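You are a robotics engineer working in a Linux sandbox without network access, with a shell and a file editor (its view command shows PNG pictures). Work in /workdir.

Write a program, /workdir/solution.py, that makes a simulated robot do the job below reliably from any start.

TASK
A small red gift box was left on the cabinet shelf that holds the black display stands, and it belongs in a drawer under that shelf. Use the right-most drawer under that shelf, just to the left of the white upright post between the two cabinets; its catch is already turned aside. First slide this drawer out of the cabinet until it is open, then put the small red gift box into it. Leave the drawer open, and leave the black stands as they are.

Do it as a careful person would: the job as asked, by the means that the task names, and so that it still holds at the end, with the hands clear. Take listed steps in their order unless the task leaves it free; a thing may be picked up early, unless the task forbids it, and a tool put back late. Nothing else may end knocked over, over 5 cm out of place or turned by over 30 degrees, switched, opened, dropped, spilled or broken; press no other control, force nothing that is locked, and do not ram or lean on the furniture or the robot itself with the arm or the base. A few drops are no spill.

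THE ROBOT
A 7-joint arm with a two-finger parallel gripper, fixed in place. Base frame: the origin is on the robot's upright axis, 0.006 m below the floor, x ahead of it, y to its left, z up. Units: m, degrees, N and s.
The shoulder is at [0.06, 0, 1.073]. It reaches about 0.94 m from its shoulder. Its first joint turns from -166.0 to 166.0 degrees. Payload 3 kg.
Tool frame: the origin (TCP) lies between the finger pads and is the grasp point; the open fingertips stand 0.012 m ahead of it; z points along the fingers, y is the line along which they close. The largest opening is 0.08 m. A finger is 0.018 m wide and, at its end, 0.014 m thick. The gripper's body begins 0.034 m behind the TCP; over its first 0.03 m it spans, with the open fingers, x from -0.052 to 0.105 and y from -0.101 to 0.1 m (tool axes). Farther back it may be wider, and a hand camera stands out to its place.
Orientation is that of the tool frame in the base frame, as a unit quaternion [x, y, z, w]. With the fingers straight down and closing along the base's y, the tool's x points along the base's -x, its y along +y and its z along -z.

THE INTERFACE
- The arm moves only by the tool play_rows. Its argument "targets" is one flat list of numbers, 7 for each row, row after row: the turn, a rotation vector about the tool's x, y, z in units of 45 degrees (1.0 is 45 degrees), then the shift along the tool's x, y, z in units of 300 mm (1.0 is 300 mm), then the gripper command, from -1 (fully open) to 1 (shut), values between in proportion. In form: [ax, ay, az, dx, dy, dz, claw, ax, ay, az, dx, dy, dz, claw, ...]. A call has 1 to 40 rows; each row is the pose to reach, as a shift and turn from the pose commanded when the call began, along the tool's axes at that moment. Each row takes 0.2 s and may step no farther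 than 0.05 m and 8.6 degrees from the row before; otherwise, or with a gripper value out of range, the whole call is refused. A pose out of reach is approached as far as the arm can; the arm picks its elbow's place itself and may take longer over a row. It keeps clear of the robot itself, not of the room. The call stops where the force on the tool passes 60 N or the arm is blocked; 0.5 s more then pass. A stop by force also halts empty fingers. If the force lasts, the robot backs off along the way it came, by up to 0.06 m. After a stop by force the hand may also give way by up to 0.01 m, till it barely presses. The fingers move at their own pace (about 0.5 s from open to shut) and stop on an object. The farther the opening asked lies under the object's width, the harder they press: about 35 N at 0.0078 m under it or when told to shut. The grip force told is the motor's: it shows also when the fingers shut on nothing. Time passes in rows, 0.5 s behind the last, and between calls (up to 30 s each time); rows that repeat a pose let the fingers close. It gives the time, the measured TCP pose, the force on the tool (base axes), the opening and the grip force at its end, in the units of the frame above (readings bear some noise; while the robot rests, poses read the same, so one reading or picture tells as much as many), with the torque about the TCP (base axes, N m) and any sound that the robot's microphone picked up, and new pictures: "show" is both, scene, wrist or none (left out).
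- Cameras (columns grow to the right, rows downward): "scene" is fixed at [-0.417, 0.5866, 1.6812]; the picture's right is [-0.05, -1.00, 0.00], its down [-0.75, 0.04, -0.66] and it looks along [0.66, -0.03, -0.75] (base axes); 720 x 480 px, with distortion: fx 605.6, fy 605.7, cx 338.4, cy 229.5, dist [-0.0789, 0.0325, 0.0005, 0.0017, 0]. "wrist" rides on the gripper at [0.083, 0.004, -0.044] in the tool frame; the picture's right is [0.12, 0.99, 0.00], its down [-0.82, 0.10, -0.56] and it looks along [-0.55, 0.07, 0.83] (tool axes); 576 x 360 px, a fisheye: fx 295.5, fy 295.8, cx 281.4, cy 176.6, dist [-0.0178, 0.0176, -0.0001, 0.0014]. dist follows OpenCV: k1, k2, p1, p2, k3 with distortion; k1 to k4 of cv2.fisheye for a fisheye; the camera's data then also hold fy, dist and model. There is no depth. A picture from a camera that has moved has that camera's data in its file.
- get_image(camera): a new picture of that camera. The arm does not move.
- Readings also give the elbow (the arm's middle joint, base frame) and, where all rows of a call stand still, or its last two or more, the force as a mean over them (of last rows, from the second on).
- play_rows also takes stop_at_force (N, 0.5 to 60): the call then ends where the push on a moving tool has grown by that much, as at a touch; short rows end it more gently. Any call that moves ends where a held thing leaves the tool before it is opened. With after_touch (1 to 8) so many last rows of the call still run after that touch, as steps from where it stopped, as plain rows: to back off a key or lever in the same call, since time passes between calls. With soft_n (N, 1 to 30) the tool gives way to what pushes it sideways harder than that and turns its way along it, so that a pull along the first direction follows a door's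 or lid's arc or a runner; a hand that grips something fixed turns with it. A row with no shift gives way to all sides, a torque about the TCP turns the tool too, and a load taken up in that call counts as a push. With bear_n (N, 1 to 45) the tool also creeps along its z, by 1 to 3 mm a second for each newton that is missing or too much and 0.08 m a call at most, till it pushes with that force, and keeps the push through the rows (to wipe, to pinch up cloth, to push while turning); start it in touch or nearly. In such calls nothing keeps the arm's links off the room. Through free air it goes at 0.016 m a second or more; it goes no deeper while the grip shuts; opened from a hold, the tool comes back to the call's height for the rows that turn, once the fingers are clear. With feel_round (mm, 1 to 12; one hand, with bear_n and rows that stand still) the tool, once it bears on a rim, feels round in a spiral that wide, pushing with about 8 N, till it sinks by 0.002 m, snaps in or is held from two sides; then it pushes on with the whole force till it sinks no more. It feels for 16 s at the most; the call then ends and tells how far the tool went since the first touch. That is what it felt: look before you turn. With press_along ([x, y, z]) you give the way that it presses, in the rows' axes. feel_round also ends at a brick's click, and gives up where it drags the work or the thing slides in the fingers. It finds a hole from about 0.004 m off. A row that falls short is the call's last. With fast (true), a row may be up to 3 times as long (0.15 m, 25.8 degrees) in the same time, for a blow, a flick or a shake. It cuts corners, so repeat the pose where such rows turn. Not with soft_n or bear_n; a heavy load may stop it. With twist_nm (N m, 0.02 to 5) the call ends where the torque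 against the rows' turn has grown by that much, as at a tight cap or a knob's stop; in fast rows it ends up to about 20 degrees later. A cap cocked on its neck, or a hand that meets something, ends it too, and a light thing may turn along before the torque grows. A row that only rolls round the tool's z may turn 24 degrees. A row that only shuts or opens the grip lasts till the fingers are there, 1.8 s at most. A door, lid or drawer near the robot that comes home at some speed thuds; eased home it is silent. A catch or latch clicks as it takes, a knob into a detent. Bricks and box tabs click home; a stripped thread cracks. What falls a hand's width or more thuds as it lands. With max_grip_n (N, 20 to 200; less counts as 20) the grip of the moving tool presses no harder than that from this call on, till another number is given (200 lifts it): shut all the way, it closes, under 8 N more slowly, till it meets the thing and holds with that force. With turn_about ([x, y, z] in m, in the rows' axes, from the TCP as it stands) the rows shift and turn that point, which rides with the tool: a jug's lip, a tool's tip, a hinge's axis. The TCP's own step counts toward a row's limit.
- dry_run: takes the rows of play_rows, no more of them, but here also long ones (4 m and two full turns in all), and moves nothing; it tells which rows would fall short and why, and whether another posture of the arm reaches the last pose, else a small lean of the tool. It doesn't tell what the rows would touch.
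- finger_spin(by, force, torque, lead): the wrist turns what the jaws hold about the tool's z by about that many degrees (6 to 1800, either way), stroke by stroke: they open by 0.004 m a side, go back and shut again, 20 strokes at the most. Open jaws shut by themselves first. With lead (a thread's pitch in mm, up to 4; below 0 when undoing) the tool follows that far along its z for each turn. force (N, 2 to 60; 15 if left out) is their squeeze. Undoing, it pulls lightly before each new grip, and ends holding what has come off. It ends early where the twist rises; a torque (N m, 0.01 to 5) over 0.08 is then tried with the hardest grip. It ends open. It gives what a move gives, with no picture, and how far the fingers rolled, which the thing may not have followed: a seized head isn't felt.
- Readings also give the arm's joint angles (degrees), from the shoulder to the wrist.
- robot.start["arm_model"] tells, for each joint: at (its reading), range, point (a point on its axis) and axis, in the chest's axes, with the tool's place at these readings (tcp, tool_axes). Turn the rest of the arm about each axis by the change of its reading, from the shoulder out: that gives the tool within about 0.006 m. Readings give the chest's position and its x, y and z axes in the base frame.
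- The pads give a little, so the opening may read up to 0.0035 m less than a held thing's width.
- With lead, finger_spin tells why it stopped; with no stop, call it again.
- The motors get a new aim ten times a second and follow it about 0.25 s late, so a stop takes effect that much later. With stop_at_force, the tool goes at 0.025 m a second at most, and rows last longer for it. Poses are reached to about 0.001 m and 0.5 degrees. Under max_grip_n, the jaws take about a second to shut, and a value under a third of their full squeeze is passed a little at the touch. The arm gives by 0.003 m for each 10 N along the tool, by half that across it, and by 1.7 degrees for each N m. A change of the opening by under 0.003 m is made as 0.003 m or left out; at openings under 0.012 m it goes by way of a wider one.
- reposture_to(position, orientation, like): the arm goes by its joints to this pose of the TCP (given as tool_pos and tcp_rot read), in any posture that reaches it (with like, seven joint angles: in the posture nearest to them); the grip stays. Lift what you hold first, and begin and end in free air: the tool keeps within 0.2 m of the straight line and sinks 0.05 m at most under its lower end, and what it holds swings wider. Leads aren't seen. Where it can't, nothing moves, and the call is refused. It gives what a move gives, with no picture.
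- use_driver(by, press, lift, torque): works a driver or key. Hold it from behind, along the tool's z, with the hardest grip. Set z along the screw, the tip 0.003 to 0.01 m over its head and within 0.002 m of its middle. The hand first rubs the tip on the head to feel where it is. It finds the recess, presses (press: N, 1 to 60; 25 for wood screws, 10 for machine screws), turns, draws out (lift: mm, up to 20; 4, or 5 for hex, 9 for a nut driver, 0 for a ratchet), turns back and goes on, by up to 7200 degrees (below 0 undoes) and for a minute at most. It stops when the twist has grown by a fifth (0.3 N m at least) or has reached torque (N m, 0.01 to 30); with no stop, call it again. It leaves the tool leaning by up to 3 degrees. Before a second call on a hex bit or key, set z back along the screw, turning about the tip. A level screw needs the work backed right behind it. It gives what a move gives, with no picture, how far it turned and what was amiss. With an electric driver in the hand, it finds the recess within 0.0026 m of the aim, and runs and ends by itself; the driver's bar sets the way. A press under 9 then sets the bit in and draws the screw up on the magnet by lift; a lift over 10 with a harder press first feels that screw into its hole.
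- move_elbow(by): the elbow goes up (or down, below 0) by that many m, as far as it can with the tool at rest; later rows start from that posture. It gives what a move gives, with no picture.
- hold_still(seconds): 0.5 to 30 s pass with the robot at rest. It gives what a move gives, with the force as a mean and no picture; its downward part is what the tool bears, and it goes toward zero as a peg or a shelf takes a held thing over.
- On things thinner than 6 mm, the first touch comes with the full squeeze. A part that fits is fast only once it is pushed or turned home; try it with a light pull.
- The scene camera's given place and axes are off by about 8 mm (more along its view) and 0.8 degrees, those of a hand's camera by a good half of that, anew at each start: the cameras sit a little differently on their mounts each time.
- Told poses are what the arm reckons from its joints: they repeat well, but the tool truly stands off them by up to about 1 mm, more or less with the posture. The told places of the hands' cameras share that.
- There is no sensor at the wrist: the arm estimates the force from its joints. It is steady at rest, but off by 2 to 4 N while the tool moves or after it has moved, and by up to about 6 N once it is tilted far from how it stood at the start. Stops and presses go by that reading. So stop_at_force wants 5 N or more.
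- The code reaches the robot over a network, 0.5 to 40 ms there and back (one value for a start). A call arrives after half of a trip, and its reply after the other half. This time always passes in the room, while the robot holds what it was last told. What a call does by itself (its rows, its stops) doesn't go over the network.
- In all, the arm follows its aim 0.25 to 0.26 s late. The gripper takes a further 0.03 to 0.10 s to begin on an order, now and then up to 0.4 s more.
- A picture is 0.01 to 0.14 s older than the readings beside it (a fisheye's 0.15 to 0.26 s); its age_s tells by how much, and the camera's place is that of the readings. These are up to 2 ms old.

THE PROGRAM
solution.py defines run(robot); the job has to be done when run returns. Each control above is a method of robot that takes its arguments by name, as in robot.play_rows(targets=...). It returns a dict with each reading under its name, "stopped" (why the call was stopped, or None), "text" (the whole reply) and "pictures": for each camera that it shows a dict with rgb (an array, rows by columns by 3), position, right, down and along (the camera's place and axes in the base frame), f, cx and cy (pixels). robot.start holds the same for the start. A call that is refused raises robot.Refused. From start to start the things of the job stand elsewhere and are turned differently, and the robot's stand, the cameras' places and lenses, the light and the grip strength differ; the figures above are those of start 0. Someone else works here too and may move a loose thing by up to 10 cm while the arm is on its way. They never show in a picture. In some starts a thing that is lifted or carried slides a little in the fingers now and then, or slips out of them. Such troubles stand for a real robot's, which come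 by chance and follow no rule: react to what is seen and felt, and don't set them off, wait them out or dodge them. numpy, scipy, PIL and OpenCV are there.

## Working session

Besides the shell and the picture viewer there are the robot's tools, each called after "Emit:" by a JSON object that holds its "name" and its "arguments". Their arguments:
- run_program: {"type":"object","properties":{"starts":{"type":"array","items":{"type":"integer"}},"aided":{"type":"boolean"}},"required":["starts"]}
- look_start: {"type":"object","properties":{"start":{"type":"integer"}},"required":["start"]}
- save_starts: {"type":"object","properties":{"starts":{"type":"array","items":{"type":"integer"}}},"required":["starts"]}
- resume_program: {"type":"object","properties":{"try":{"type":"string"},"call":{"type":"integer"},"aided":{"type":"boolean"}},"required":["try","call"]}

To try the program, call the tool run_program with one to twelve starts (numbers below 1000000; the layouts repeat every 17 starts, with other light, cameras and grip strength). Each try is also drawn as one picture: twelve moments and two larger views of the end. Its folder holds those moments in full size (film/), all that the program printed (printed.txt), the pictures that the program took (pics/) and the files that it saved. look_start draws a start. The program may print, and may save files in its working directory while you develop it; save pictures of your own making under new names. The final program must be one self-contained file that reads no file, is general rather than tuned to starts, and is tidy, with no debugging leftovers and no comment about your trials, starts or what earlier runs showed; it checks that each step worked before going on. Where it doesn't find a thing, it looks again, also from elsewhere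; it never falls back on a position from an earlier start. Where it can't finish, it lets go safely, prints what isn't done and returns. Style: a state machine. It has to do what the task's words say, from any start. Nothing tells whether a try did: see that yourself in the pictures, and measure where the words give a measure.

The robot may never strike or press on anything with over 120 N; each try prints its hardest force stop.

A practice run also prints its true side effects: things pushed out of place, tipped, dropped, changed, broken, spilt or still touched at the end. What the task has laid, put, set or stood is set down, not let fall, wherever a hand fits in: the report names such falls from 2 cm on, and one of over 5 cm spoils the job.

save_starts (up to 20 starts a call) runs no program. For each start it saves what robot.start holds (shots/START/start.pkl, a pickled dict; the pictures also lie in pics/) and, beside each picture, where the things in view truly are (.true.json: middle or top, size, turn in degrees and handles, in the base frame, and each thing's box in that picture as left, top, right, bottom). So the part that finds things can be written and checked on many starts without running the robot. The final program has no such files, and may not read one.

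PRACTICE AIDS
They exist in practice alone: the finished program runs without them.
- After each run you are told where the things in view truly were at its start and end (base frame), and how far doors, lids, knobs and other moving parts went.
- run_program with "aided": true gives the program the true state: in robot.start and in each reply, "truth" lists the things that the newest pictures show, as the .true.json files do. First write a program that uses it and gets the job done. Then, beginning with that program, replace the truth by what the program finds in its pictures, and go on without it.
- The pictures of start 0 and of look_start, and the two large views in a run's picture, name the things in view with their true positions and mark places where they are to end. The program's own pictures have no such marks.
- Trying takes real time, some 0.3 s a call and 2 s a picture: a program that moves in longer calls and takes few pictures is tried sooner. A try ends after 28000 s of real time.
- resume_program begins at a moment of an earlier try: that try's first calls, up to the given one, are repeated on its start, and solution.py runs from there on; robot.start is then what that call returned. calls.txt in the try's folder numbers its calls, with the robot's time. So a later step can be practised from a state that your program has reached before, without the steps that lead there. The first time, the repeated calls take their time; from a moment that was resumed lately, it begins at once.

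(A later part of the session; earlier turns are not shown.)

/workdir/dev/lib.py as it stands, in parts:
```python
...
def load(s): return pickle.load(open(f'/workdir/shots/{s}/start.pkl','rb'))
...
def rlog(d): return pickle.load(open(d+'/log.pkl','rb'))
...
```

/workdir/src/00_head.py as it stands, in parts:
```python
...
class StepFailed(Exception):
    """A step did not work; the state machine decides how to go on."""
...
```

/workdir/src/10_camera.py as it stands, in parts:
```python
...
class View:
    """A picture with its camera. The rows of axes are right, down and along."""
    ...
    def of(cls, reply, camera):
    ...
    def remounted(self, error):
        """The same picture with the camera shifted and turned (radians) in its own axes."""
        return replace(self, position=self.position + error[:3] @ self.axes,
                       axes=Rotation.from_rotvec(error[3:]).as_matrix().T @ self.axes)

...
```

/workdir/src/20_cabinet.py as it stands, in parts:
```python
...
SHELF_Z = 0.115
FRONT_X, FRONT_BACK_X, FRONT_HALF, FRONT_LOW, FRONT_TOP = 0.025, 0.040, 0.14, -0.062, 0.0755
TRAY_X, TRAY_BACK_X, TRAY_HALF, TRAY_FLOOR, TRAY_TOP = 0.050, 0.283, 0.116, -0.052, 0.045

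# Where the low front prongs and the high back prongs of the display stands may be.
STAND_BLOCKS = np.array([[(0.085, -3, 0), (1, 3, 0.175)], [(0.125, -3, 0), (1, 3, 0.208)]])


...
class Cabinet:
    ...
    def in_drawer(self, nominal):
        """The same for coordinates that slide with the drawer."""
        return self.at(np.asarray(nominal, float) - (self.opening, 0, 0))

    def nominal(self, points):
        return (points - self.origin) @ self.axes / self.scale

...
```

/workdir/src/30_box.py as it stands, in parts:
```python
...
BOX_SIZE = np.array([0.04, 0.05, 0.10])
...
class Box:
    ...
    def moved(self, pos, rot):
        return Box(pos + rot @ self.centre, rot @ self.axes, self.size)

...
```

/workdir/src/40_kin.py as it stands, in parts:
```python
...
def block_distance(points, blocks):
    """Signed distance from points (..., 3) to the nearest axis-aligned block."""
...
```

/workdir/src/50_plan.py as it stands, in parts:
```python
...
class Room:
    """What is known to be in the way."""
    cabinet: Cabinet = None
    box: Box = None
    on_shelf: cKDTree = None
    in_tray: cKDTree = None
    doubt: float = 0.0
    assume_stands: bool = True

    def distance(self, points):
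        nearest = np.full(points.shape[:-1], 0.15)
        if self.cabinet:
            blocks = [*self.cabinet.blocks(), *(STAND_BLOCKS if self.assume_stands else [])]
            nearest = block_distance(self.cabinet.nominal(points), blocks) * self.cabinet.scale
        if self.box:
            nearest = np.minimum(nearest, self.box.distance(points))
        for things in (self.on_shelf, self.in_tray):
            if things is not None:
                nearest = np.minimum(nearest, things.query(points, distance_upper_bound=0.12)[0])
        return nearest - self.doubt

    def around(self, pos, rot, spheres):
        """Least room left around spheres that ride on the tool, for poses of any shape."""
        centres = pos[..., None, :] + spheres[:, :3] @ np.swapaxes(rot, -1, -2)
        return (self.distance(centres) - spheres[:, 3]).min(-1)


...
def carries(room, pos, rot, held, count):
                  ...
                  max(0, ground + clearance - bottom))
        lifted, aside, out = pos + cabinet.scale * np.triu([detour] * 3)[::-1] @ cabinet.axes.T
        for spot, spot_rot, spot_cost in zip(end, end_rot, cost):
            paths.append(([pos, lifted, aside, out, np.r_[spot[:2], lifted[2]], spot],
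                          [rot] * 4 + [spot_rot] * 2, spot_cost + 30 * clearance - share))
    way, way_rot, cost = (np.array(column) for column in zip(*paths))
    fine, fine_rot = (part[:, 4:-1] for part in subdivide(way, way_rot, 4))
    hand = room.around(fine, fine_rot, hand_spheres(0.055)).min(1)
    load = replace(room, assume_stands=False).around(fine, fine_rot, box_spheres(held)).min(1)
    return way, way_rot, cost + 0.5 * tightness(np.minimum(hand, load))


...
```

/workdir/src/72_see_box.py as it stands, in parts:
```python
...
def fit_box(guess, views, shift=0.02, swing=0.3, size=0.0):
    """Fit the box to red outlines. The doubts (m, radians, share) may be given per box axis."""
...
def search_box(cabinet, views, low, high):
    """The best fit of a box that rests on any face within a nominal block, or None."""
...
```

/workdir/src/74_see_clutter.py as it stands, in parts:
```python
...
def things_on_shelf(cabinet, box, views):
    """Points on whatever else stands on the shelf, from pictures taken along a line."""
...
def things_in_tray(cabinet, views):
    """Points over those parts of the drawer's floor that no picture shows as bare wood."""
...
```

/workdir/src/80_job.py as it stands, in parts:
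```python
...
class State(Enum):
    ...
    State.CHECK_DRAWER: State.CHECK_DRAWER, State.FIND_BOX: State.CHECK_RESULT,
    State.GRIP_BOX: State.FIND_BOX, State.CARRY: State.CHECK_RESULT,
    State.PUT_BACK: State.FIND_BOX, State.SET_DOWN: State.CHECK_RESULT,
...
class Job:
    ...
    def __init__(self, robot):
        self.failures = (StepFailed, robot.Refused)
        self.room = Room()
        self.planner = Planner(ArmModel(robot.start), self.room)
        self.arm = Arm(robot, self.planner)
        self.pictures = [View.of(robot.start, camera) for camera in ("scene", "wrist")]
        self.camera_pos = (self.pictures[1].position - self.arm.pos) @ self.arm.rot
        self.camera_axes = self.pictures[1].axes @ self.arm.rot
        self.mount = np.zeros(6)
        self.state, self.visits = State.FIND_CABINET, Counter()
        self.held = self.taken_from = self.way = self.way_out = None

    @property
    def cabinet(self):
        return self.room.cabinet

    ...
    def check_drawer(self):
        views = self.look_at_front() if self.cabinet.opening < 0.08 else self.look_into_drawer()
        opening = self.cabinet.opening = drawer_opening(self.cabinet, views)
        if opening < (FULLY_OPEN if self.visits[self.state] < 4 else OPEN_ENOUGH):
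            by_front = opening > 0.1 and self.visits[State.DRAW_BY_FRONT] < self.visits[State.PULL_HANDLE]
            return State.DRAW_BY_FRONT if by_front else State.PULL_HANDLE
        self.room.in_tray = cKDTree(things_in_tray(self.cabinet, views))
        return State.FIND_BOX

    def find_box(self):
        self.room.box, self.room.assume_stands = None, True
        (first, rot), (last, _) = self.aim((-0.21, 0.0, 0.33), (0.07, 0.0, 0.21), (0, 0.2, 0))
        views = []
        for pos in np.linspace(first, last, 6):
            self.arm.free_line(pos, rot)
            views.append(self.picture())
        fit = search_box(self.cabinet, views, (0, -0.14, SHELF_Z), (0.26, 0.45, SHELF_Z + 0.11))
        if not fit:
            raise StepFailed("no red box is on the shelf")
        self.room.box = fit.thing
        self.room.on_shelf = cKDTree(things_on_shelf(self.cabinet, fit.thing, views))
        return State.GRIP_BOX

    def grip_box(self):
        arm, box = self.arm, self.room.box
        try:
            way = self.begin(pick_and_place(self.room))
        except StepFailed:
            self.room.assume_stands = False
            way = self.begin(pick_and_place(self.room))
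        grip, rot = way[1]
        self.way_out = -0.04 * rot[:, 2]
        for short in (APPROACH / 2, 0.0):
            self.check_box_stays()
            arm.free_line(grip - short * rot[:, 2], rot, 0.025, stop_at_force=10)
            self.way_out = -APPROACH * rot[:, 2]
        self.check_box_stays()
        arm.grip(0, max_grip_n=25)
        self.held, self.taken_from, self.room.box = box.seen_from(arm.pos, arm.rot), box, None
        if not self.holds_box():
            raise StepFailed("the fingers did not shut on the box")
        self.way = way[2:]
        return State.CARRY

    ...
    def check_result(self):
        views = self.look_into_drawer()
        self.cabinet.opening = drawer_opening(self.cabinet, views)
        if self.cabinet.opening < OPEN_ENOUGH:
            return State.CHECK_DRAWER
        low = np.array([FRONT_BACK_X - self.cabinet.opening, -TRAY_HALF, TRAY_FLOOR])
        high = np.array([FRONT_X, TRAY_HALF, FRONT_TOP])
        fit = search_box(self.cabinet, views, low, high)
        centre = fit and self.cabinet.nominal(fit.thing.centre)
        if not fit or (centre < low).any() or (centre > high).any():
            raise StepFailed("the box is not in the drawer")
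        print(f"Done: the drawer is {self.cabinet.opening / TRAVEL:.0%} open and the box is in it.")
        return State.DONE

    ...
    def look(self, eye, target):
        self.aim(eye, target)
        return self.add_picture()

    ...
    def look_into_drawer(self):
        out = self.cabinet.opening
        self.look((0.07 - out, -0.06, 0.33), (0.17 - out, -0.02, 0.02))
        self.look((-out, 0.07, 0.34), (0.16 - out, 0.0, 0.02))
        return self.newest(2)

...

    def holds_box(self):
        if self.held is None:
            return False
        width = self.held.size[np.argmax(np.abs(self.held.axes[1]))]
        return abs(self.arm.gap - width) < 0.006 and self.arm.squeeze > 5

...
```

```bash
cd /workdir && cat src/70_see_cabinet.py src/72_see_box.py src/74_see_clutter.py; cat dev/build.sh dev/logger.py dev/notes.py dev/lib.py
```

```text
# ------------------------------------------------------------------ finding the cabinet

# Light-to-dark edges of the cabinet: two ends, the step onto the dark side, the side from
# which the edge can be seen, and the number of points to test.
FRONT, ABOVE = (-1, 0, 0), (0, 0, 1)
EDGES = [
    # lower and upper edge of the black rail, on the short and on the long cabinet
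    ((0.0167, -0.13, 0.0772), (0.0167, 0.70, 0.0772), (0, 0, 0.018), FRONT, 30),
    ((0.0294, -0.13, 0.1174), (0.0294, 0.50, 0.1174), (-0.012, 0, -0.008), ABOVE, 24),
    ((0.0167, -0.23, 0.0772), (0.0167, -0.6, 0.0772), (0, 0, 0.018), FRONT, 10),
    ((0.0294, -0.23, 0.1174), (0.0294, -0.6, 0.1174), (-0.012, 0, -0.008), ABOVE, 10),
    # the ends of both rails at the white post, and the black strip on the post
    ((0.0162, -0.1396, 0.084), (0.0162, -0.1396, 0.111), (0, 0.02, 0), FRONT, 8),
    ((0.0261, -0.2129, 0.084), (0.0261, -0.2129, 0.111), (0, -0.03, 0), FRONT, 4),
    ((0.0240, -0.1915, -0.045), (0.0240, -0.1915, 0.3), (0, -0.005, 0), FRONT, 10),
    ((0.0240, -0.1996, -0.045), (0.0240, -0.1996, 0.3), (0, 0.005, 0), FRONT, 10),
    # black dividers between the drawers
    ((0.0250, 0.1377, -0.055), (0.0250, 0.1377, 0.05), (0, 0.010, 0), FRONT, 10),
    ((0.0273, 0.1564, -0.055), (0.0273, 0.1564, 0.05), (0, -0.010, 0), FRONT, 10),
    ((0.0257, 0.4336, -0.055), (0.0257, 0.4336, 0.05), (0, 0.010, 0), FRONT, 6),
    ((0.0263, 0.4504, -0.055), (0.0263, 0.4504, 0.05), (0, -0.010, 0), FRONT, 6),
    # the board under the drawers
    ((0.0270, -0.13, -0.0838), (0.0270, 0.50, -0.0838), (0, 0, -0.012), FRONT, 14)]
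EDGE_OF = np.repeat(np.arange(len(EDGES)), [edge[4] for edge in EDGES])
EDGE_POINTS = np.vstack([np.linspace(a, b, count) for a, b, _, _, count in EDGES])
EDGE_ALONG = unit([np.subtract(b, a) for a, b, *_ in EDGES])[EDGE_OF]
EDGE_DARK, EDGE_FACING = (np.array([edge[k] for edge in EDGES])[EDGE_OF] for k in (2, 3))

# How far the cameras may sit from their told place (m) and axes (radians).
MOUNT_DOUBT = {"wrist": np.array([0.004, 0.004, 0.007, 0.007, 0.007, 0.007]),
               "scene": np.array([0.007, 0.007, 0.012, 0.012, 0.012, 0.012])}


def contrast(view, poses, points, dark):
    """How well edges stand out, for cabinet poses given as rows (yaw, depth, side, scale)."""
    yaw, depth, side, scale = poses.T[..., None].astype(np.float32)
    cos, sin = np.cos(np.radians(yaw)), np.sin(np.radians(yaw))
    levels, shown = [], True
    for x, y, z in ((points - dark).T, (points + dark).T):
        x, y, z = depth + scale * x, side + scale * y, scale * (HANDLE_HEIGHT + z)
        pixels = view.project(np.stack([cos * x - sin * y, sin * x + cos * y, z], -1))
        levels.append(np.log(sample(view.light, pixels) + 10))
        shown = shown & view.shows(pixels)
    return ((np.clip((levels[0] - levels[1]) / 0.7, -1, 1) - 0.2) * shown).sum(1)


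def cabinet_guesses(view):
    """Search one picture for the cabinet, wherever it stands within the arm's reach."""
    rail = np.vstack([grid((a[0],), np.linspace(-0.8, 0.9, 24), (a[2],)) for a, *_ in EDGES[:2]])
    rail_dark = np.repeat([edge[2] for edge in EDGES[:2]], 24, 0)
    sides = grid((0,), (0,), np.arange(-0.8, 0.8, 0.007), (0,))
    guesses = []
    for scale in np.linspace(0.91, 1.09, 7):
        fronts = grid(range(0, 360, 2), np.arange(0.3, 0.95, 0.012), (0,), (scale,))
        fronts = fronts[np.argsort(-contrast(view, fronts, rail, rail_dark))[:12]]
        poses = (fronts[:, None] + sides).reshape(-1, 4)
        score = contrast(view, poses, EDGE_POINTS, EDGE_DARK)
        for _ in range(3):
            yaw, depth, side, _ = poses[np.argmax(score)]
            origin = turn("z", yaw) @ (depth, side, scale * HANDLE_HEIGHT)
            guesses.append((score.max(), Cabinet(origin, yaw, scale)))
            score[np.abs(poses[:, 2] - side) < 0.04] = -np.inf
    return [cabinet for _, cabinet in sorted(guesses, key=lambda guess: -guess[0])[:12]]


def search_cabinet(views):
    fits = [fit_cabinet(guess, views) for view in views for guess in cabinet_guesses(view)]
    return max(fits, key=lambda fit: fit.merit)


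@dataclass
class Fit:
    """A fitted thing, with the edge points in sight and those matched in each picture."""
    thing: object
    in_sight: list
    matches: list
    mounts: dict = None

    @property
    def agreement(self):
        return sum(self.matches) / (sum(self.in_sight) + 3)

    @property
    def newest_agreement(self):
        return self.matches[-1] / (self.in_sight[-1] + 3)

    @property
    def merit(self):
        return sum(self.matches) * self.agreement


def fit_cabinet(guess, views):
    """Fit the cabinet and the cameras' mounting errors to the edges in uncorrected pictures."""
    def unpack(x):
        cabinet = replace(guess, origin=guess.origin + 0.05 * x[:3], yaw=guess.yaw + 5 * x[3],
                          scale=guess.scale + 0.05 * x[4])
        return cabinet, {"wrist": x[5:11] * MOUNT_DOUBT["wrist"],
                         "scene": x[11:] * MOUNT_DOUBT["scene"]}

    def pixels(x):
        cabinet, mounts = unpack(x)
        return [view.remounted(mounts[view.camera]).project(cabinet.at(EDGE_POINTS[faces]))
                for view, faces in zip(views, facing)]

    def misses(x):
        return np.concatenate([trace.misses(p) for trace, p in zip(traces, pixels(x))])

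    def priors(x):
        cabinet, _ = unpack(x)
        return np.r_[x, (cabinet.origin[2] - cabinet.scale * HANDLE_HEIGHT) / 0.008]

    facing = [(unit(guess.nominal(view.position) - EDGE_POINTS) * EDGE_FACING).sum(1) > 0.1
              for view in views]
    x = np.zeros(17)
    for reach in (0.03, 0.022, 0.015, 0.01, 0.006, 0.004):
        cabinet, mounts = unpack(x)
        traces = [view.remounted(mounts[view.camera]).trace(
            view.light, cabinet.at(EDGE_POINTS[faces]), EDGE_ALONG[faces] @ cabinet.axes.T,
            EDGE_DARK[faces] @ cabinet.axes.T, reach) for view, faces in zip(views, facing)]
        x = robust_step(misses, priors, x, 150 * reach)
    cabinet, mounts = unpack(x)
    return Fit(cabinet, [trace.in_sight for trace in traces],
               [trace.matches(p, 1.0) for trace, p in zip(traces, pixels(x))], mounts)


def drawer_opening(cabinet, views):
    """How far the drawer is out, from the white top of its front against its dark inside."""
    openings = np.arange(0, TRAVEL + 0.02, 0.001)
    out = openings[:, None, None] * (1, 0, 0)
    rim = grid((FRONT_BACK_X,), np.linspace(-0.11, 0.11, 23), (FRONT_TOP,)) - out
    drop = 0
    for view in views:
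        white, dark = (view.project(cabinet.at(rim + (step, 0, 0))) for step in (-0.0015, 0.0015))
        whiteness = view.rgb.min(2).astype(np.float32)
        drop += ((sample(whiteness, white) - sample(whiteness, dark))
                 * view.shows(white) * view.shows(2 * dark - white)).sum(1)
    if openings[np.argmax(drop)] > 0.035:
        return openings[np.argmax(drop)]

    # The top lies under the rail: take the depth at which the front's stains coincide.
    front = grid((FRONT_X,), np.arange(-0.125, 0.125, 0.0015), np.arange(-0.035, 0.04, 0.0015))
    beside_handle, stains = front[np.abs(front[:, 1]) > 0.055], []
    for view in views:
        pixels = view.project(cabinet.at(beside_handle - out[:40]))
        specks = np.clip(1 - view.light / (cv2.GaussianBlur(view.light, (0, 0), 2) + 1), 0, 0.15)
        seen = sample(specks, pixels) * view.shows(pixels)
        stains.append(unit(seen - seen.mean(1, keepdims=True)))
    return openings[np.argmax(sum((a * b).sum(1) for a, b in itertools.combinations(stains, 2)))]


# ---------------------------------------------------------------------- finding the box

def outline(box, eye):
    """Points on the box's silhouette as fractions of its size, with their edges' axes."""
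    seen_from = (eye - box.centre) @ box.axes / box.size
    points, along = [], []
    for k, a, b in itertools.product(range(3), (-0.5, 0.5), (-0.5, 0.5)):
        if (seen_from[k - 2] / a > 1) != (seen_from[k - 1] / b > 1):
            for t in np.linspace(-0.42, 0.42, int(box.size[k] / 0.005)):
                points.append(np.roll((t, a, b), k))
                along.append(np.eye(3)[k])
    return np.reshape(points, (-1, 3)), np.reshape(along, (-1, 3))


def fit_box(guess, views, shift=0.02, swing=0.3, size=0.0):
    """Fit the box to red outlines. The doubts (m, radians, share) may be given per box axis."""
    def unpack(x):
        return Box(guess.centre + guess.axes @ (shift * x[:3]),
                   guess.axes @ Rotation.from_rotvec(swing * x[3:6]).as_matrix(),
                   guess.size * np.exp(size * np.clip(x[6:], -5, 5)))

    def pixels(x):
        box = unpack(x)
        return [view.project(box.at(points)) for view, (points, _) in zip(views, outlines)]

    def misses(x):
        return np.concatenate([trace.misses(p) for trace, p in zip(traces, pixels(x))])

    x = np.zeros(9)
    for reach in (0.02, 0.014, 0.009, 0.006, 0.004, 0.004):
        box = unpack(x)
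        outlines = [outline(box, view.position) for view in views]
        traces = [view.trace(view.redness, box.at(points), along @ box.axes.T,
                             (points * (1 - along)) @ box.axes.T, reach)
                  for view, (points, along) in zip(views, outlines)]
        x = robust_step(misses, lambda x: x, x, 250 * reach)
    return Fit(unpack(x), [trace.in_sight for trace in traces],
               [trace.matches(p, 1.5) for trace, p in zip(traces, pixels(x))])


def red_places(views, places):
    """Middles of the lumps among the places that look red in all pictures, reddest first."""
    seen = [(view, view.project(places)) for view in views]
    shown = np.array([view.shows(pixels) for view, pixels in seen])
    red = np.where(shown, [sample(view.redness, pixels) for view, pixels in seen], 255).min(0)
    red[shown.sum(0) < max(2, len(views) / 2)] = 0
    for _ in range(3):
        if red.max() < 70:
            return
        middle = places[np.argmax(red)]
        for _ in range(3):
            near = np.linalg.norm(places - middle, axis=1) < 0.07
            middle = np.average(places[near], axis=0, weights=red[near] ** 6)
        red[near] = 0
        yield middle


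def search_box(cabinet, views, low, high):
    """The best fit of a box that rests on any face within a nominal block, or None."""
    places = cabinet.at(grid(*(np.arange(a, b, 0.008) for a, b in zip(low, high))))
    fits = [fit_box(Box(middle, turn("z", yaw), np.roll(BOX_SIZE, face) * cabinet.scale),
                    views, swing=np.array([0.1, 0.1, 0.4]), size=0.03)
            for middle in red_places(views, places) for face in range(3) for yaw in range(0, 180, 30)]
    fits = [fit for fit in fits if fit.agreement > 0.55 and np.allclose(
        np.sort(fit.thing.size), BOX_SIZE * cabinet.scale, rtol=0.15)]
    return max(fits, key=lambda fit: fit.merit, default=None)


def box_in_hand(held, view, pos, rot):
    """Where a pinched box sits in tool axes now; it can only slide and swing between the pads."""
    closing = np.abs(held.axes[1]) > 0.7
    fits = []
    for drop, tilt in grid((0, 0.008, 0.016, 0.024), (0, -15, 15, -30, 30)):
        guess = held.moved(-drop * rot[2], np.eye(3)).moved(pos, rot @ turn("y", tilt))
        fits.append(fit_box(guess, [view], np.where(closing, 0.002, 0.008), np.where(closing, 0.1, 0.02)))
        if fits[0].agreement > 0.8:
            break
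    best = max(fits, key=lambda fit: fit.merit)
    return best.thing.seen_from(pos, rot) if best.agreement > 0.55 else held


# ----------------------------------------------------------------- finding other things

def stereo_points(left, right, target):
    """Points on the sharp edges that two pictures both show around a target."""
    baseline = right.position - left.position
    across = unit(baseline)
    down = unit(np.cross(target - left.position, across))
    axes = np.array([across, down, np.cross(across, down)])
    focal, span = 230.0, 192
    pixels = np.stack(np.meshgrid(np.arange(-230.0 - span, 230), np.arange(-200.0, 200)), -1)
    offsets, images, shown = [], [], []
    for view in (left, right):
        x, _, z = axes @ (target - view.position)
        offsets.append(np.array([focal * x / z + (span / 2 if view is right else 0), 0]))
        rays = np.dstack([(pixels + offsets[-1]) / focal, np.ones(pixels.shape[:2])]) @ axes
        seen = view.project(view.position + rays)
        shown.append(cv2.erode(view.shows(seen).astype(np.uint8), np.ones((7, 7))))
        images.append(sample(cv2.GaussianBlur(view.rgb, (0, 0), 0.8), seen))
    matcher = cv2.StereoSGBM_create(0, span, 5, 400, 2400, disp12MaxDiff=1, uniquenessRatio=15,
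                                    speckleWindowSize=120, speckleRange=2, mode=cv2.STEREO_SGBM_MODE_HH)
    shift = matcher.compute(*images) / 16
    disparity = shift + offsets[0][0] - offsets[1][0]
    sharp = np.abs(cv2.Sobel(np.log(images[0] + np.float32(20)), -1, 1, 0)).max(2) > 0.3
    good = (shift > 0) & (disparity > 8) & sharp & (shown[0] > 0)
    rays = np.c_[pixels[good] + offsets[0], np.full(good.sum(), focal)] @ axes
    return left.position + rays * np.linalg.norm(baseline) / disparity[good, None]


def things_on_shelf(cabinet, box, views):
    """Points on whatever else stands on the shelf, from pictures taken along a line."""
    clouds = []
    for left, right in zip(views, views[1:]):
        points = stereo_points(left, right, box.centre + 0.04 * UP)
        nominal = cabinet.nominal(points)
        inside = ((nominal > (0.025, -0.13, SHELF_Z + 0.015)) & (nominal < (0.28, 0.3, 0.38))).all(1)
        clouds.append(points[inside & (box.distance(points) > 0.018)])
    points = np.vstack(clouds)
    votes = sum(cKDTree(cloud).query(points, k=[4])[0][:, 0] < 0.006 for cloud in clouds)
    points = points[votes >= 2]
    # What is tall may go on beyond the pictures.
    tall = points[cabinet.nominal(points)[:, 2] > 0.27]
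    return np.vstack([points] + [tall + rise * UP for rise in (0.03, 0.06, 0.09)])


def things_in_tray(cabinet, views):
    """Points over those parts of the drawer's floor that no picture shows as bare wood."""
    def tint(view, nominal):
        smooth = cv2.GaussianBlur(view.rgb.astype(np.float32), (0, 0), 1.5)
        return np.diff(np.log(sample(smooth, view.project(cabinet.in_drawer(nominal))) + 2))

    def in_sight(view, nominal):
        eye = cabinet.nominal(view.position) + (cabinet.opening, 0, 0)
        sight_lines = nominal + np.linspace(0.03, 0.6, 30)[:, None, None] * (eye - nominal)
        clear = block_distance(sight_lines - (cabinet.opening, 0, 0), cabinet.blocks()).min(0) > 0
        return clear & view.shows(view.project(cabinet.in_drawer(nominal)))

    depths = np.arange(TRAY_X + 0.008, TRAY_BACK_X, 0.006)
    floor = grid(depths, np.linspace(0.008 - TRAY_HALF, TRAY_HALF - 0.008, 37), (TRAY_FLOOR,))
    walls = grid(depths, (-TRAY_HALF, TRAY_HALF), (0.015, 0.03))
    bare = np.zeros(len(floor), bool)
    for view in views:
        if in_sight(view, walls).any():
            wood = np.median(tint(view, walls[in_sight(view, walls)]), 0)
            bare |= in_sight(view, floor) & (np.abs(tint(view, floor) - wood) < (0.12, 0.3)).all(1)
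    bare = cv2.medianBlur(bare.reshape(len(depths), -1).astype(np.uint8), 3).ravel() > 0
    return cabinet.in_drawer(np.vstack([floor[~bare] + (0, 0, z) for z in (0.01, 0.03, 0.05)]))


#!/bin/sh
cd /workdir
if [ "$1" = clean ]; then cat src/*.py > solution.py; else cat src/*.py $1 dev/logger.py dev/notes.py > solution.py; fi
python3 -c "import ast;ast.parse(open('solution.py').read())"

import pickle as _pk, time as _tm
np.set_printoptions(precision=4,suppress=True,linewidth=200)
class _Log:
    def __init__(s,r): s._r=r; s.start=r.start; s.Refused=r.Refused; s.log=[('start',{},s._slim(r.start))]; s.f=open('trace.txt','w'); s.last=r.start; s.seen={}; s._t(r.start)
    def _slim(s,rep): return {k:v for k,v in rep.items() if k not in('scene','wrist')}
    def _t(s,rep):
        if rep.get('truth'): s.truth=rep['truth']
    def __getattr__(s,n):
        fn=getattr(s._r,n)
        def g(**kw):
            o={k:v for k,v in kw.items() if k not in('targets','position','orientation','like')}
            try: rep=fn(**kw)
            except s.Refused as e: print('REFUSED',n,e,file=s.f); raise
            s.log.append((n,kw,s._slim(rep))); s.last=rep; s._t(rep)
            dq=np.abs(np.array(kw['like'])-rep['joint angles']).max().round(1) if 'like' in kw else len(kw.get('targets',[]))//7
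            print(len(s.log)-1,rep.get('clock'),n[:4],dq,o or '',rep.get('tool_pos'),[round(x) for x in rep.get('joint angles',[])],rep.get('ft_force'),rep.get('finger_gap'),rep.get('gripper_force'),rep['stopped'] or '',[l for l in rep['text'].split('\n') if 'sound' in l or 'heard' in l] or '',file=s.f,flush=True)
            return rep
        return g
    def note(s,*a): print('#',*a,file=s.f,flush=True); s.log[-1][2].setdefault('notes',[]).append(a)
_run=run
def run(robot):
    global LOG
    LOG=_Log(robot)
    try: _run(LOG)
    finally:
        _pk.dump(LOG.log,open('log.pkl','wb')); LOG.note('cpu',_tm.process_time())

def _wrap_state(name):
    fn=getattr(Job,name)
    def g(self,*a,**k):
        LOG.note(name.upper(),'cpu %.1f'%_tm.process_time()); r=fn(self,*a,**k)
        c=self.cabinet
        if name in('measure_cabinet','find_cabinet','pull_handle','check_drawer'): LOG.note('cab',c.origin,round(c.yaw,2),round(c.scale,4),round(c.opening,4),self.mount)
        if name=='find_box':
            LOG.note('box',self.room.box.centre,c.nominal(self.room.box.centre),self.room.box.size,self.room.on_shelf.n)
            _pk.dump((vars(c),vars(self.room.box),self.room.on_shelf.data,self.room.in_tray.data,self.mount,len(LOG.log)),open('room.pkl','wb'))
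        return r
    setattr(Job,name,g)
for _s in State:
    if _s is not State.DONE: _wrap_state(_s.name.lower())
import glob,pickle,json,sys,time
for f in sorted(glob.glob('/workdir/src/[0-8]*.py')): exec(compile(open(f).read(),f,'exec'),globals())
np.set_printoptions(precision=3,suppress=True,linewidth=220)
def load(s): return pickle.load(open(f'/workdir/shots/{s}/start.pkl','rb'))
def truth(s): return json.load(open(f'/workdir/shots/{s}/pics/000_scene.true.json'))['things']+json.load(open(f'/workdir/shots/{s}/pics/000_wrist.true.json'))['things']
def frame_from_truth(T):
    N={t['name']:t for t in T if 'centre' in t}
    dr=N['short cabinet fourth drawer']; a=-unit(dr['axis']); h=np.array(dr['handles'][0])+a*dr['now']
    M=np.array([a,np.cross(UP,a),UP]).T
    return h,M,dr['shut_open'][1]/0.25,N
RUNS=sorted(glob.glob('/workdir/runs/00[89]_start*'),key=lambda d:int(d.split('start')[1]))
def rlog(d): return pickle.load(open(d+'/log.pkl','rb'))
def tagged(L,tag,cam='wrist'): return [r for n,k,r in L if any(a[0]==tag for a in r.get('notes',[])) and cam in r.get('pictures',{})]
def true_cab(T):
    ds=[t for t in T if t['name']=='short cabinet fourth drawer' and 'now' in t]
    if not ds: return None
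    t=ds[0]; a=-unit(t['axis']); s=t['shut_open'][1]/0.25
    return Cabinet(np.array(t['handles'][0])+a*t['now'],np.degrees(np.arctan2(a[1],a[0])),s,t['now']/s)
def true_box(T):
    for t in T:
        if t['name']=='gift box': return Box(np.array(t['centre']),turn('z',t['yaw']),np.array(t['size']))
def montage(ims,c,name='/workdir/dev/w.png',scale=1):
    ims=list(ims)
    while len(ims)%c: ims.append(ims[0]*0)
    m=np.vstack([np.hstack(ims[i:i+c]) for i in range(0,len(ims),c)])
    cv2.imwrite(name,cv2.resize(m,None,fx=scale,fy=scale,interpolation=cv2.INTER_AREA)[...,::-1] if m.ndim==3 else m)
```

```bash
cd /workdir && python3 - <<'EOF'
import re
def sub(f,a,b,n=1):
    s=open(f).read(); assert s.count(a)>=1,(f,a); open(f,'w').write(s.replace(a,b))
sub('src/20_cabinet.py','''# Where the low front prongs and the high back prongs of the display stands may be.
STAND_BLOCKS = np.array([[(0.085, -3, 0), (1, 3, 0.175)], [(0.125, -3, 0), (1, 3, 0.208)]])
''','''# Parts of the shelf's space to keep out of: all of it, as high as a box whose place is
# unknown, or only where the low front and the high back prongs of the stands may be.
WHOLE_SHELF = (((0.0, -3, SHELF_Z), (1, 3, 0.4)),)
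BOX_HIGH = (((0.0, -3, SHELF_Z), (1, 3, 0.225)),)
STANDS = (((0.085, -3, 0), (1, 3, 0.175)), ((0.125, -3, 0), (1, 3, 0.208)))
''')
sub('src/50_plan.py','''    assume_stands: bool = True
''','''    assumed: tuple = WHOLE_SHELF
''')
sub('src/50_plan.py','''*(STAND_BLOCKS if self.assume_stands else [])]''','''*self.assumed]''')
sub('src/50_plan.py','''replace(room, assume_stands=False)''','''replace(room, assumed=())''')
sub('src/72_see_box.py','''def search_box(cabinet, views, low, high):
    """The best fit of a box that rests on any face within a nominal block, or None."""
''','''def search_box(cabinet, views, low, high):
    """Fits of a box that rests on any face within a nominal block, the best one first."""
''')
sub('src/72_see_box.py','''    fits = [fit for fit in fits if fit.agreement > 0.55 and np.allclose(
        np.sort(fit.thing.size), BOX_SIZE * cabinet.scale, rtol=0.15)]
    return max(fits, key=lambda fit: fit.merit, default=None)
''','''    return [fit for fit in sorted(fits, key=lambda fit: -fit.merit) if fit.agreement > 0.55
            and np.allclose(np.sort(fit.thing.size), BOX_SIZE * cabinet.scale, rtol=0.15)
            and block_distance(cabinet.nominal(fit.thing.centre), [(low, high)]) < 0]
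''')
sub('src/80_job.py','State.CARRY: State.CHECK_RESULT,','State.CARRY: State.FIND_BOX,')
sub('src/80_job.py','''        self.room.box, self.room.assume_stands = None, True
''','''        self.room.box = None
        self.room.assumed = WHOLE_SHELF if self.room.on_shelf is None else BOX_HIGH
''')
sub('src/80_job.py','''        fit = search_box(self.cabinet, views, (0, -0.14, SHELF_Z), (0.26, 0.45, SHELF_Z + 0.11))
        if not fit:
            raise StepFailed("no red box is on the shelf")
        self.room.box = fit.thing
        self.room.on_shelf = cKDTree(things_on_shelf(self.cabinet, fit.thing, views))
''','''        fits = search_box(self.cabinet, views, (0, -0.14, SHELF_Z), (0.26, 0.45, SHELF_Z + 0.11))
        if not fits:
            raise StepFailed("no red box is on the shelf")
        self.room.box, self.room.assumed = fits[0].thing, STANDS
        self.room.on_shelf = cKDTree(things_on_shelf(self.cabinet, self.room.box, views))
''')
sub('src/80_job.py','self.room.assume_stands = False','self.room.assumed = ()')
EOF
cat dev/t_room.py; cat dev/plan_test.py | head -80; ls runs | tail -30
```

```text
from lib import *
ims=[]
def plot(P,cab,ax,hi):
    im=np.zeros((360,576,3),np.uint8)
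    for k in np.arange(-0.3,0.6,0.1):
        cv2.line(im,(int((0.42-k)*1000),0),(int((0.42-k)*1000),360),(50,50,50)); cv2.line(im,(0,int((hi-k)*1000)),(576,int((hi-k)*1000)),(50,50,50))
    for Q,col in zip(P,[(255,255,255),(255,0,0)]):
        n=cab.nominal(Q); u=((0.42-n[:,1])*1000).astype(int); v=((hi-n[:,ax])*1000).astype(int); g=(u>=0)&(u<576)&(v>=0)&(v<360); im[v[g],u[g]]=col
    return cv2.dilate(im,np.ones((2,2)))
for d in sorted(glob.glob('/workdir/runs/'+sys.argv[1])):
    L=rlog(d); c,b,P,T,m,n=pickle.load(open(d+'/room.pkl','rb')); c=Cabinet(**c); b=Box(**b)
    W=[View.of(r,'wrist').remounted(m) for _,_,r in L if 'wrist' in r.get('pictures',{})]
    f=search_box(c,W[-2:],(-.21,-.116,-.052),(.025,.116,.075)); f=f[0] if isinstance(f,list) else f
    print(d[-7:],f.agreement,c.nominal(f.thing.centre),f.thing.size,len(P))
    Q=[P,b.at(grid(*[np.linspace(-.5,.5,8)]*3))]
    ims+=[View.of(L[n-3][2],'wrist').rgb[::-1,::-1],plot(Q,c,2,0.44),plot(Q,c,0,0.33)]
montage(ims,3,scale=0.7)
from lib import *
def setup(st):
    d=load(st); m=ArmModel(d); h,M,s,N=frame_from_truth(truth(st)); t=N['gift box']
    room=Room(Cabinet(h,np.degrees(np.arctan2(M[1,0],M[0,0])),s),Box(np.array(t['centre']),turn('z',t['yaw']),np.array(t['size'])))
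    return d,room,Planner(m,room)
def purses(c): return cKDTree(c.in_drawer(np.vstack([grid(np.linspace(.06,.14,10),np.linspace(0,.11,12),(-.05,-.035)),grid(np.linspace(.165,.245,10),np.linspace(0,.11,12),(-.05,-.035,-.02,-.003))])))
if __name__=='__main__':
  for st in map(int,sys.argv[1:]):
    d,room,pl=setup(st); c=room.cabinet; q0=np.radians(d['joint angles']); m=pl.model
    c.opening=.25; room.in_tray=purses(c)
    gp,gr,gw,gc=box_grips(room)
    for k in np.argsort(gc)[:200]:
        if not np.isfinite(gc[k]) or gp[k][2]>gp[0][2]+1e-4: continue
        w,r,cc=carries(room,gp[k],gr[k],room.box.seen_from(gp[k],gr[k]),3)
        z=c.axes.T@gr[k][:,2]; x=c.axes.T@gr[k][:,0]
        q,e=pl._follow(np.tile(gp[k],(30,1,1)),np.tile(gr[k],(30,1,1,1)),pl._seeds(np.tile(gp[k],(30,1))))
        print('%.2f'%gc[k],'yaw %.0f pitch %.0f'%(np.degrees(np.arctan2(z[1],z[0])),np.degrees(np.arcsin(-z[2]))),'cam',x.round(1),cc.min().round(2) if len(cc) else None,e.min().round(2),np.degrees(q[e.argmin()]).round())
004_start3
005_start3
006_start3
007_start1
007_start3
008_start1
008_start2
008_start3
008_start4
009_start0
009_start10
009_start11
009_start13
009_start15
009_start16
009_start5
009_start6
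009_start8
009_start9
011_start13
011_start15
011_start4
011_start6
```

```bash
cd /workdir && cut -c1-220 runs/011_start6/trace.txt | sed -n '/GRIP_BOX/,$p'; cut -c1-260 runs/011_start15/trace.txt | sed -n '/CARRY/,/CHECK_RESULT/p'; ls runs/011_start6 runs/011_start6/pics
```

```text
# GRIP_BOX cpu 8.7
39 69.4 repo 5.3  [0.48, -0.502, 1.2145] [-37, 3, -18, 103, 26, 52, -53] [1.9, -0.4, 1.1] 0.0798 0.1  
40 70.1 play 1 {'show': 'wrist'} [0.48, -0.5016, 1.2146] [-36, 3, -18, 103, 26, 52, -52] [2.0, -0.6, 1.2] 0.0798 0.1  
41 72.6 play 9 {'stop_at_force': 10} [0.5002, -0.5064, 1.1805] [-36, 6, -17, 103, 28, 48, -54] [1.8, -0.9, 0.7] 0.0798 0.0  
42 73.3 play 1 {'show': 'wrist'} [0.5001, -0.5064, 1.1804] [-36, 6, -17, 103, 29, 49, -54] [2.3, -0.6, 1.0] 0.0798 0.0  
43 75.7 play 9 {'stop_at_force': 10} [0.5207, -0.5128, 1.1462] [-31, 11, -22, 102, 32, 45, -56] [-1.0, -1.3, 2.2] 0.0798 0.1  
44 76.4 play 1 {'show': 'wrist'} [0.5207, -0.5127, 1.1462] [-31, 11, -22, 102, 32, 45, -56] [-0.9, -1.4, 2.1] 0.0798 0.1  
45 78.8 play 3 {'max_grip_n': 25} [0.5207, -0.5127, 1.1462] [-31, 11, -22, 102, 32, 45, -56] [-0.8, -1.3, 2.2] 0.0517 21.6  
# CARRY cpu 16.2
46 80.1 play 4  [0.5203, -0.5124, 1.1819] [-31, 10, -22, 99, 30, 49, -53] [1.8, -1.5, -0.8] 0.0517 20.7  
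47 80.8 play 1 {'show': 'wrist'} [0.5202, -0.5124, 1.1817] [-31, 10, -22, 99, 30, 49, -53] [1.7, -1.2, -0.7] 0.0517 20.9  
48 82.5 play 11  [0.4744, -0.4763, 1.1825] [-30, -1, -22, 112, 26, 46, -53] [2.0, -0.9, 0.3] 0.0326 0.1 stopped in row 6: the held thing left the tool; the commanded pose is now the measured one 
49 83.9 play 3  [0.4743, -0.4761, 1.1823] [-30, -1, -22, 112, 26, 46, -53] [1.5, -1.3, -0.1] 0.0546 0.0  
50 85.8 play 7  [0.4335, -0.4651, 1.2508] [-31, -8, -23, 110, 20, 54, -50] [1.2, 0.5, 0.9] 0.0546 0.1  
51 87.1 play 3  [0.4335, -0.4651, 1.2508] [-31, -8, -23, 110, 20, 54, -50] [1.1, 0.7, 1.0] 0.0796 0.0  
# CHECK_RESULT cpu 16.3
52 89.0 repo 11.6  [0.3041, -0.4699, 1.2181] [-35, 2, -26, 92, -6, 97, -46] [0.5, 0.6, -0.5] 0.0796 0.1  
53 89.7 play 1 {'show': 'wrist'} [0.3042, -0.4702, 1.218] [-35, 3, -26, 92, -6, 97, -46] [0.3, 0.4, -0.8] 0.0796 0.1  
54 91.9 repo 0.9  [0.3066, -0.3731, 1.2406] [-49, -18, -7, 112, 1, 89, 4] [0.8, -1.0, 0.5] 0.0796 0.0  
55 92.6 play 1 {'show': 'wrist'} [0.3067, -0.3733, 1.2405] [-49, -18, -7, 112, 1, 89, 4] [0.8, -1.0, 0.6] 0.0796 0.0  
# cpu 18.061183094
# CARRY cpu 17.7
48 84.0 play 3  [0.3609, 0.6418, 1.1809] [70, 17, -3, 85, -16, 62, 49] [0.0, 0.5, -0.9] 0.0525 0.3  
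49 84.5 play 1 {'show': 'wrist'} [0.3608, 0.6419, 1.1808] [70, 17, -3, 85, -16, 62, 49] [0.1, 0.3, -0.2] 0.0 18.9 stopped in row 1: the held thing left the tool; the commanded pose is now the measured one 
50 86.1 play 3  [0.3608, 0.6419, 1.1808] [70, 17, -3, 85, -16, 62, 49] [0.0, 0.2, -0.2] 0.0221 0.0  
51 88.0 play 7  [0.3325, 0.6291, 1.2545] [72, 14, -1, 79, -16, 71, 49] [2.1, 1.1, -2.6] 0.0221 0.0  
52 89.6 play 3  [0.3325, 0.6289, 1.2546] [72, 14, -1, 79, -16, 71, 49] [2.0, 0.4, -2.1] 0.08 0.1  
# CHECK_RESULT cpu 18.0
runs/011_start6:
calls.txt
film
film.png
log.pkl
pics
printed.txt
room.pkl
solution.py
trace.txt

runs/011_start6/pics:
000_scene.json
000_scene.png
000_wrist.json
000_wrist.png
002_wrist.json
002_wrist.png
005_wrist.json
005_wrist.png
009_wrist.json
009_wrist.png
012_wrist.json
012_wrist.png
030_wrist.json
030_wrist.png
032_wrist.json
032_wrist.png
036_wrist.json
036_wrist.png
038_wrist.json
038_wrist.png
040_wrist.json
040_wrist.png
043_wrist.json
043_wrist.png
045_wrist.json
045_wrist.png
047_wrist.json
047_wrist.png
051_wrist.json
051_wrist.png
053_wrist.json
053_wrist.png
056_wrist.json
056_wrist.png
059_wrist.json
059_wrist.png
067_wrist.json
067_wrist.png
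069_wrist.json
069_wrist.png
```

```bash
cd /workdir && python3 - <<'EOF'
def sub(f,a,b,n=1):
    s=open(f).read(); assert s.count(a)>=1,(f,a); open(f,'w').write(s.replace(a,b))
sub('src/80_job.py','''        fit = search_box(self.cabinet, views, low, high)
        centre = fit and self.cabinet.nominal(fit.thing.centre)
        if not fit or (centre < low).any() or (centre > high).any():
''','''        if not any(map(self.is_new_in_tray, search_box(self.cabinet, views, low, high))):
''')
sub('src/80_job.py','''        low = np.array([FRONT_BACK_X - self.cabinet.opening, -TRAY_HALF, TRAY_FLOOR])
        high = np.array([FRONT_X, TRAY_HALF, FRONT_TOP])
''','''        low = (FRONT_BACK_X - self.cabinet.opening, -TRAY_HALF, TRAY_FLOOR)
        high = (FRONT_X, TRAY_HALF, FRONT_TOP)
''')
sub('src/80_job.py','''        self.room.in_tray = cKDTree(things_in_tray(self.cabinet, views))
''','''        self.room.in_tray = cKDTree(things_in_tray(self.cabinet, views))
        if not self.visits[State.CARRY]:
            self.tray_before = replace(self.cabinet), views
''')
sub('src/80_job.py','''        self.held = self.taken_from = self.way = self.way_out = None
''','''        self.held = self.taken_from = self.way = self.way_out = self.tray_before = None
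''')
sub('src/80_job.py','''    def holds_box(self):
''','''    def is_new_in_tray(self, fit):
        """Tell the box from red things that lay in the drawer all along."""
        cabinet, views = self.tray_before
        shift = cabinet.in_drawer((0, 0, 0)) - self.cabinet.in_drawer((0, 0, 0))
        before = fit_box(fit.thing.moved(shift, np.eye(3)), views, 0.001, 0.01)
        return before.agreement < fit.agreement - 0.3

    def holds_box(self):
''')
sub('src/80_job.py','''        out = self.cabinet.opening
        self.look((0.07 - out, -0.06, 0.33), (0.17 - out, -0.02, 0.02))
        self.look((-out, 0.07, 0.34), (0.16 - out, 0.0, 0.02))
''','''        self.look((-0.18, -0.06, 0.33), (-0.08, -0.02, 0.02))
        self.look((-0.25, 0.07, 0.34), (-0.09, 0.0, 0.02))
''')
EOF
cat > dev/t_new.py <<'EOF'
from lib import *
for d in sorted(glob.glob('/workdir/runs/'+sys.argv[1])):
    L=rlog(d); c,b,P,T,m,n=pickle.load(open(d+'/room.pkl','rb')); c=Cabinet(**c)
    W=[(i,View.of(r,'wrist').remounted(m)) for i,(_,_,r) in enumerate(L) if 'wrist' in r.get('pictures',{})]
    k=[i for i,(_,_,r) in enumerate(L) if any(a[0]=='FIND_BOX' for a in r.get('notes',[]))][0]
    old=[v for i,v in W if i<=k][-2:]; new=[v for i,v in W][-2:]
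    print(d)
    for f in search_box(c,new,(-.21,-.116,-.052),(.025,.116,.075)):
        print('  %.2f %.2f'%(f.agreement,fit_box(f.thing,old,.001,.01).agreement),c.nominal(f.thing.centre),f.thing.size)
EOF
export OMP_NUM_THREADS=1 OPENBLAS_NUM_THREADS=1; cd dev && python3 t_new.py '011_*'
```

```text
/workdir/runs/011_start13
  0.98 0.00 [-0.07  -0.06   0.001] [0.038 0.047 0.093]
  0.98 0.00 [-0.07  -0.06   0.001] [0.038 0.047 0.093]
  0.98 0.00 [-0.07  -0.06   0.001] [0.038 0.047 0.093]
  0.83 0.00 [-0.069 -0.06  -0.001] [0.038 0.047 0.093]
  0.76 0.00 [-0.07 -0.06 -0.  ] [0.038 0.045 0.095]
  0.74 0.00 [-0.069 -0.06  -0.   ] [0.038 0.045 0.095]
  0.71 0.00 [-0.069 -0.06  -0.   ] [0.038 0.045 0.095]
  0.67 0.68 [-0.029  0.053 -0.025] [0.099 0.038 0.047]
/workdir/runs/011_start15
  0.68 0.69 [-0.025  0.055 -0.029] [0.111 0.042 0.053]
  0.68 0.69 [-0.025  0.055 -0.029] [0.111 0.043 0.053]
  0.67 0.68 [-0.027  0.054 -0.027] [0.111 0.042 0.053]
  0.67 0.68 [-0.026  0.054 -0.027] [0.111 0.042 0.053]
  0.66 0.67 [-0.027  0.055 -0.026] [0.051 0.112 0.042]
  0.63 0.61 [-0.033  0.054 -0.019] [0.054 0.11  0.042]
  0.63 0.62 [-0.033  0.054 -0.02 ] [0.054 0.11  0.042]
  0.60 0.61 [-0.025  0.057 -0.03 ] [0.052 0.11  0.042]
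  0.60 0.61 [-0.025  0.057 -0.03 ] [0.052 0.11  0.042]
  0.57 0.64 [-0.023  0.055 -0.033] [0.11  0.042 0.053]
/workdir/runs/011_start4
  0.93 0.00 [-0.089 -0.062  0.001] [0.041 0.051 0.1  ]
  0.93 0.00 [-0.089 -0.062  0.001] [0.041 0.051 0.1  ]
  0.66 0.00 [-0.09  -0.062  0.01 ] [0.041 0.05  0.101]
  0.65 0.69 [-0.028  0.053 -0.026] [0.107 0.041 0.051]
  0.65 0.69 [-0.028  0.054 -0.027] [0.107 0.041 0.051]
  0.65 0.00 [-0.087 -0.063 -0.003] [0.039 0.05  0.1  ]
  0.59 0.71 [-0.034  0.053 -0.018] [0.051 0.106 0.04 ]
  0.59 0.71 [-0.034  0.053 -0.018] [0.051 0.106 0.04 ]
  0.59 0.00 [-0.085 -0.064 -0.007] [0.041 0.049 0.098]
  0.58 0.00 [-0.081 -0.067 -0.014] [0.04 0.05 0.1 ]
/workdir/runs/011_start6
  0.58 0.60 [-0.025  0.054 -0.027] [0.111 0.042 0.053]
  0.57 0.60 [-0.025  0.054 -0.027] [0.111 0.042 0.053]
```

```bash
cd /workdir && sh dev/build.sh && grep -n "STAND_BLOCKS\|assume_stands" solution.py; python3 -c "print([(s,s%17) for s in range(100,120)])"
```

```text
[(100, 15), (101, 16), (102, 0), (103, 1), (104, 2), (105, 3), (106, 4), (107, 5), (108, 6), (109, 7), (110, 8), (111, 9), (112, 10), (113, 11), (114, 12), (115, 13), (116, 14), (117, 15), (118, 16), (119, 0)]
```

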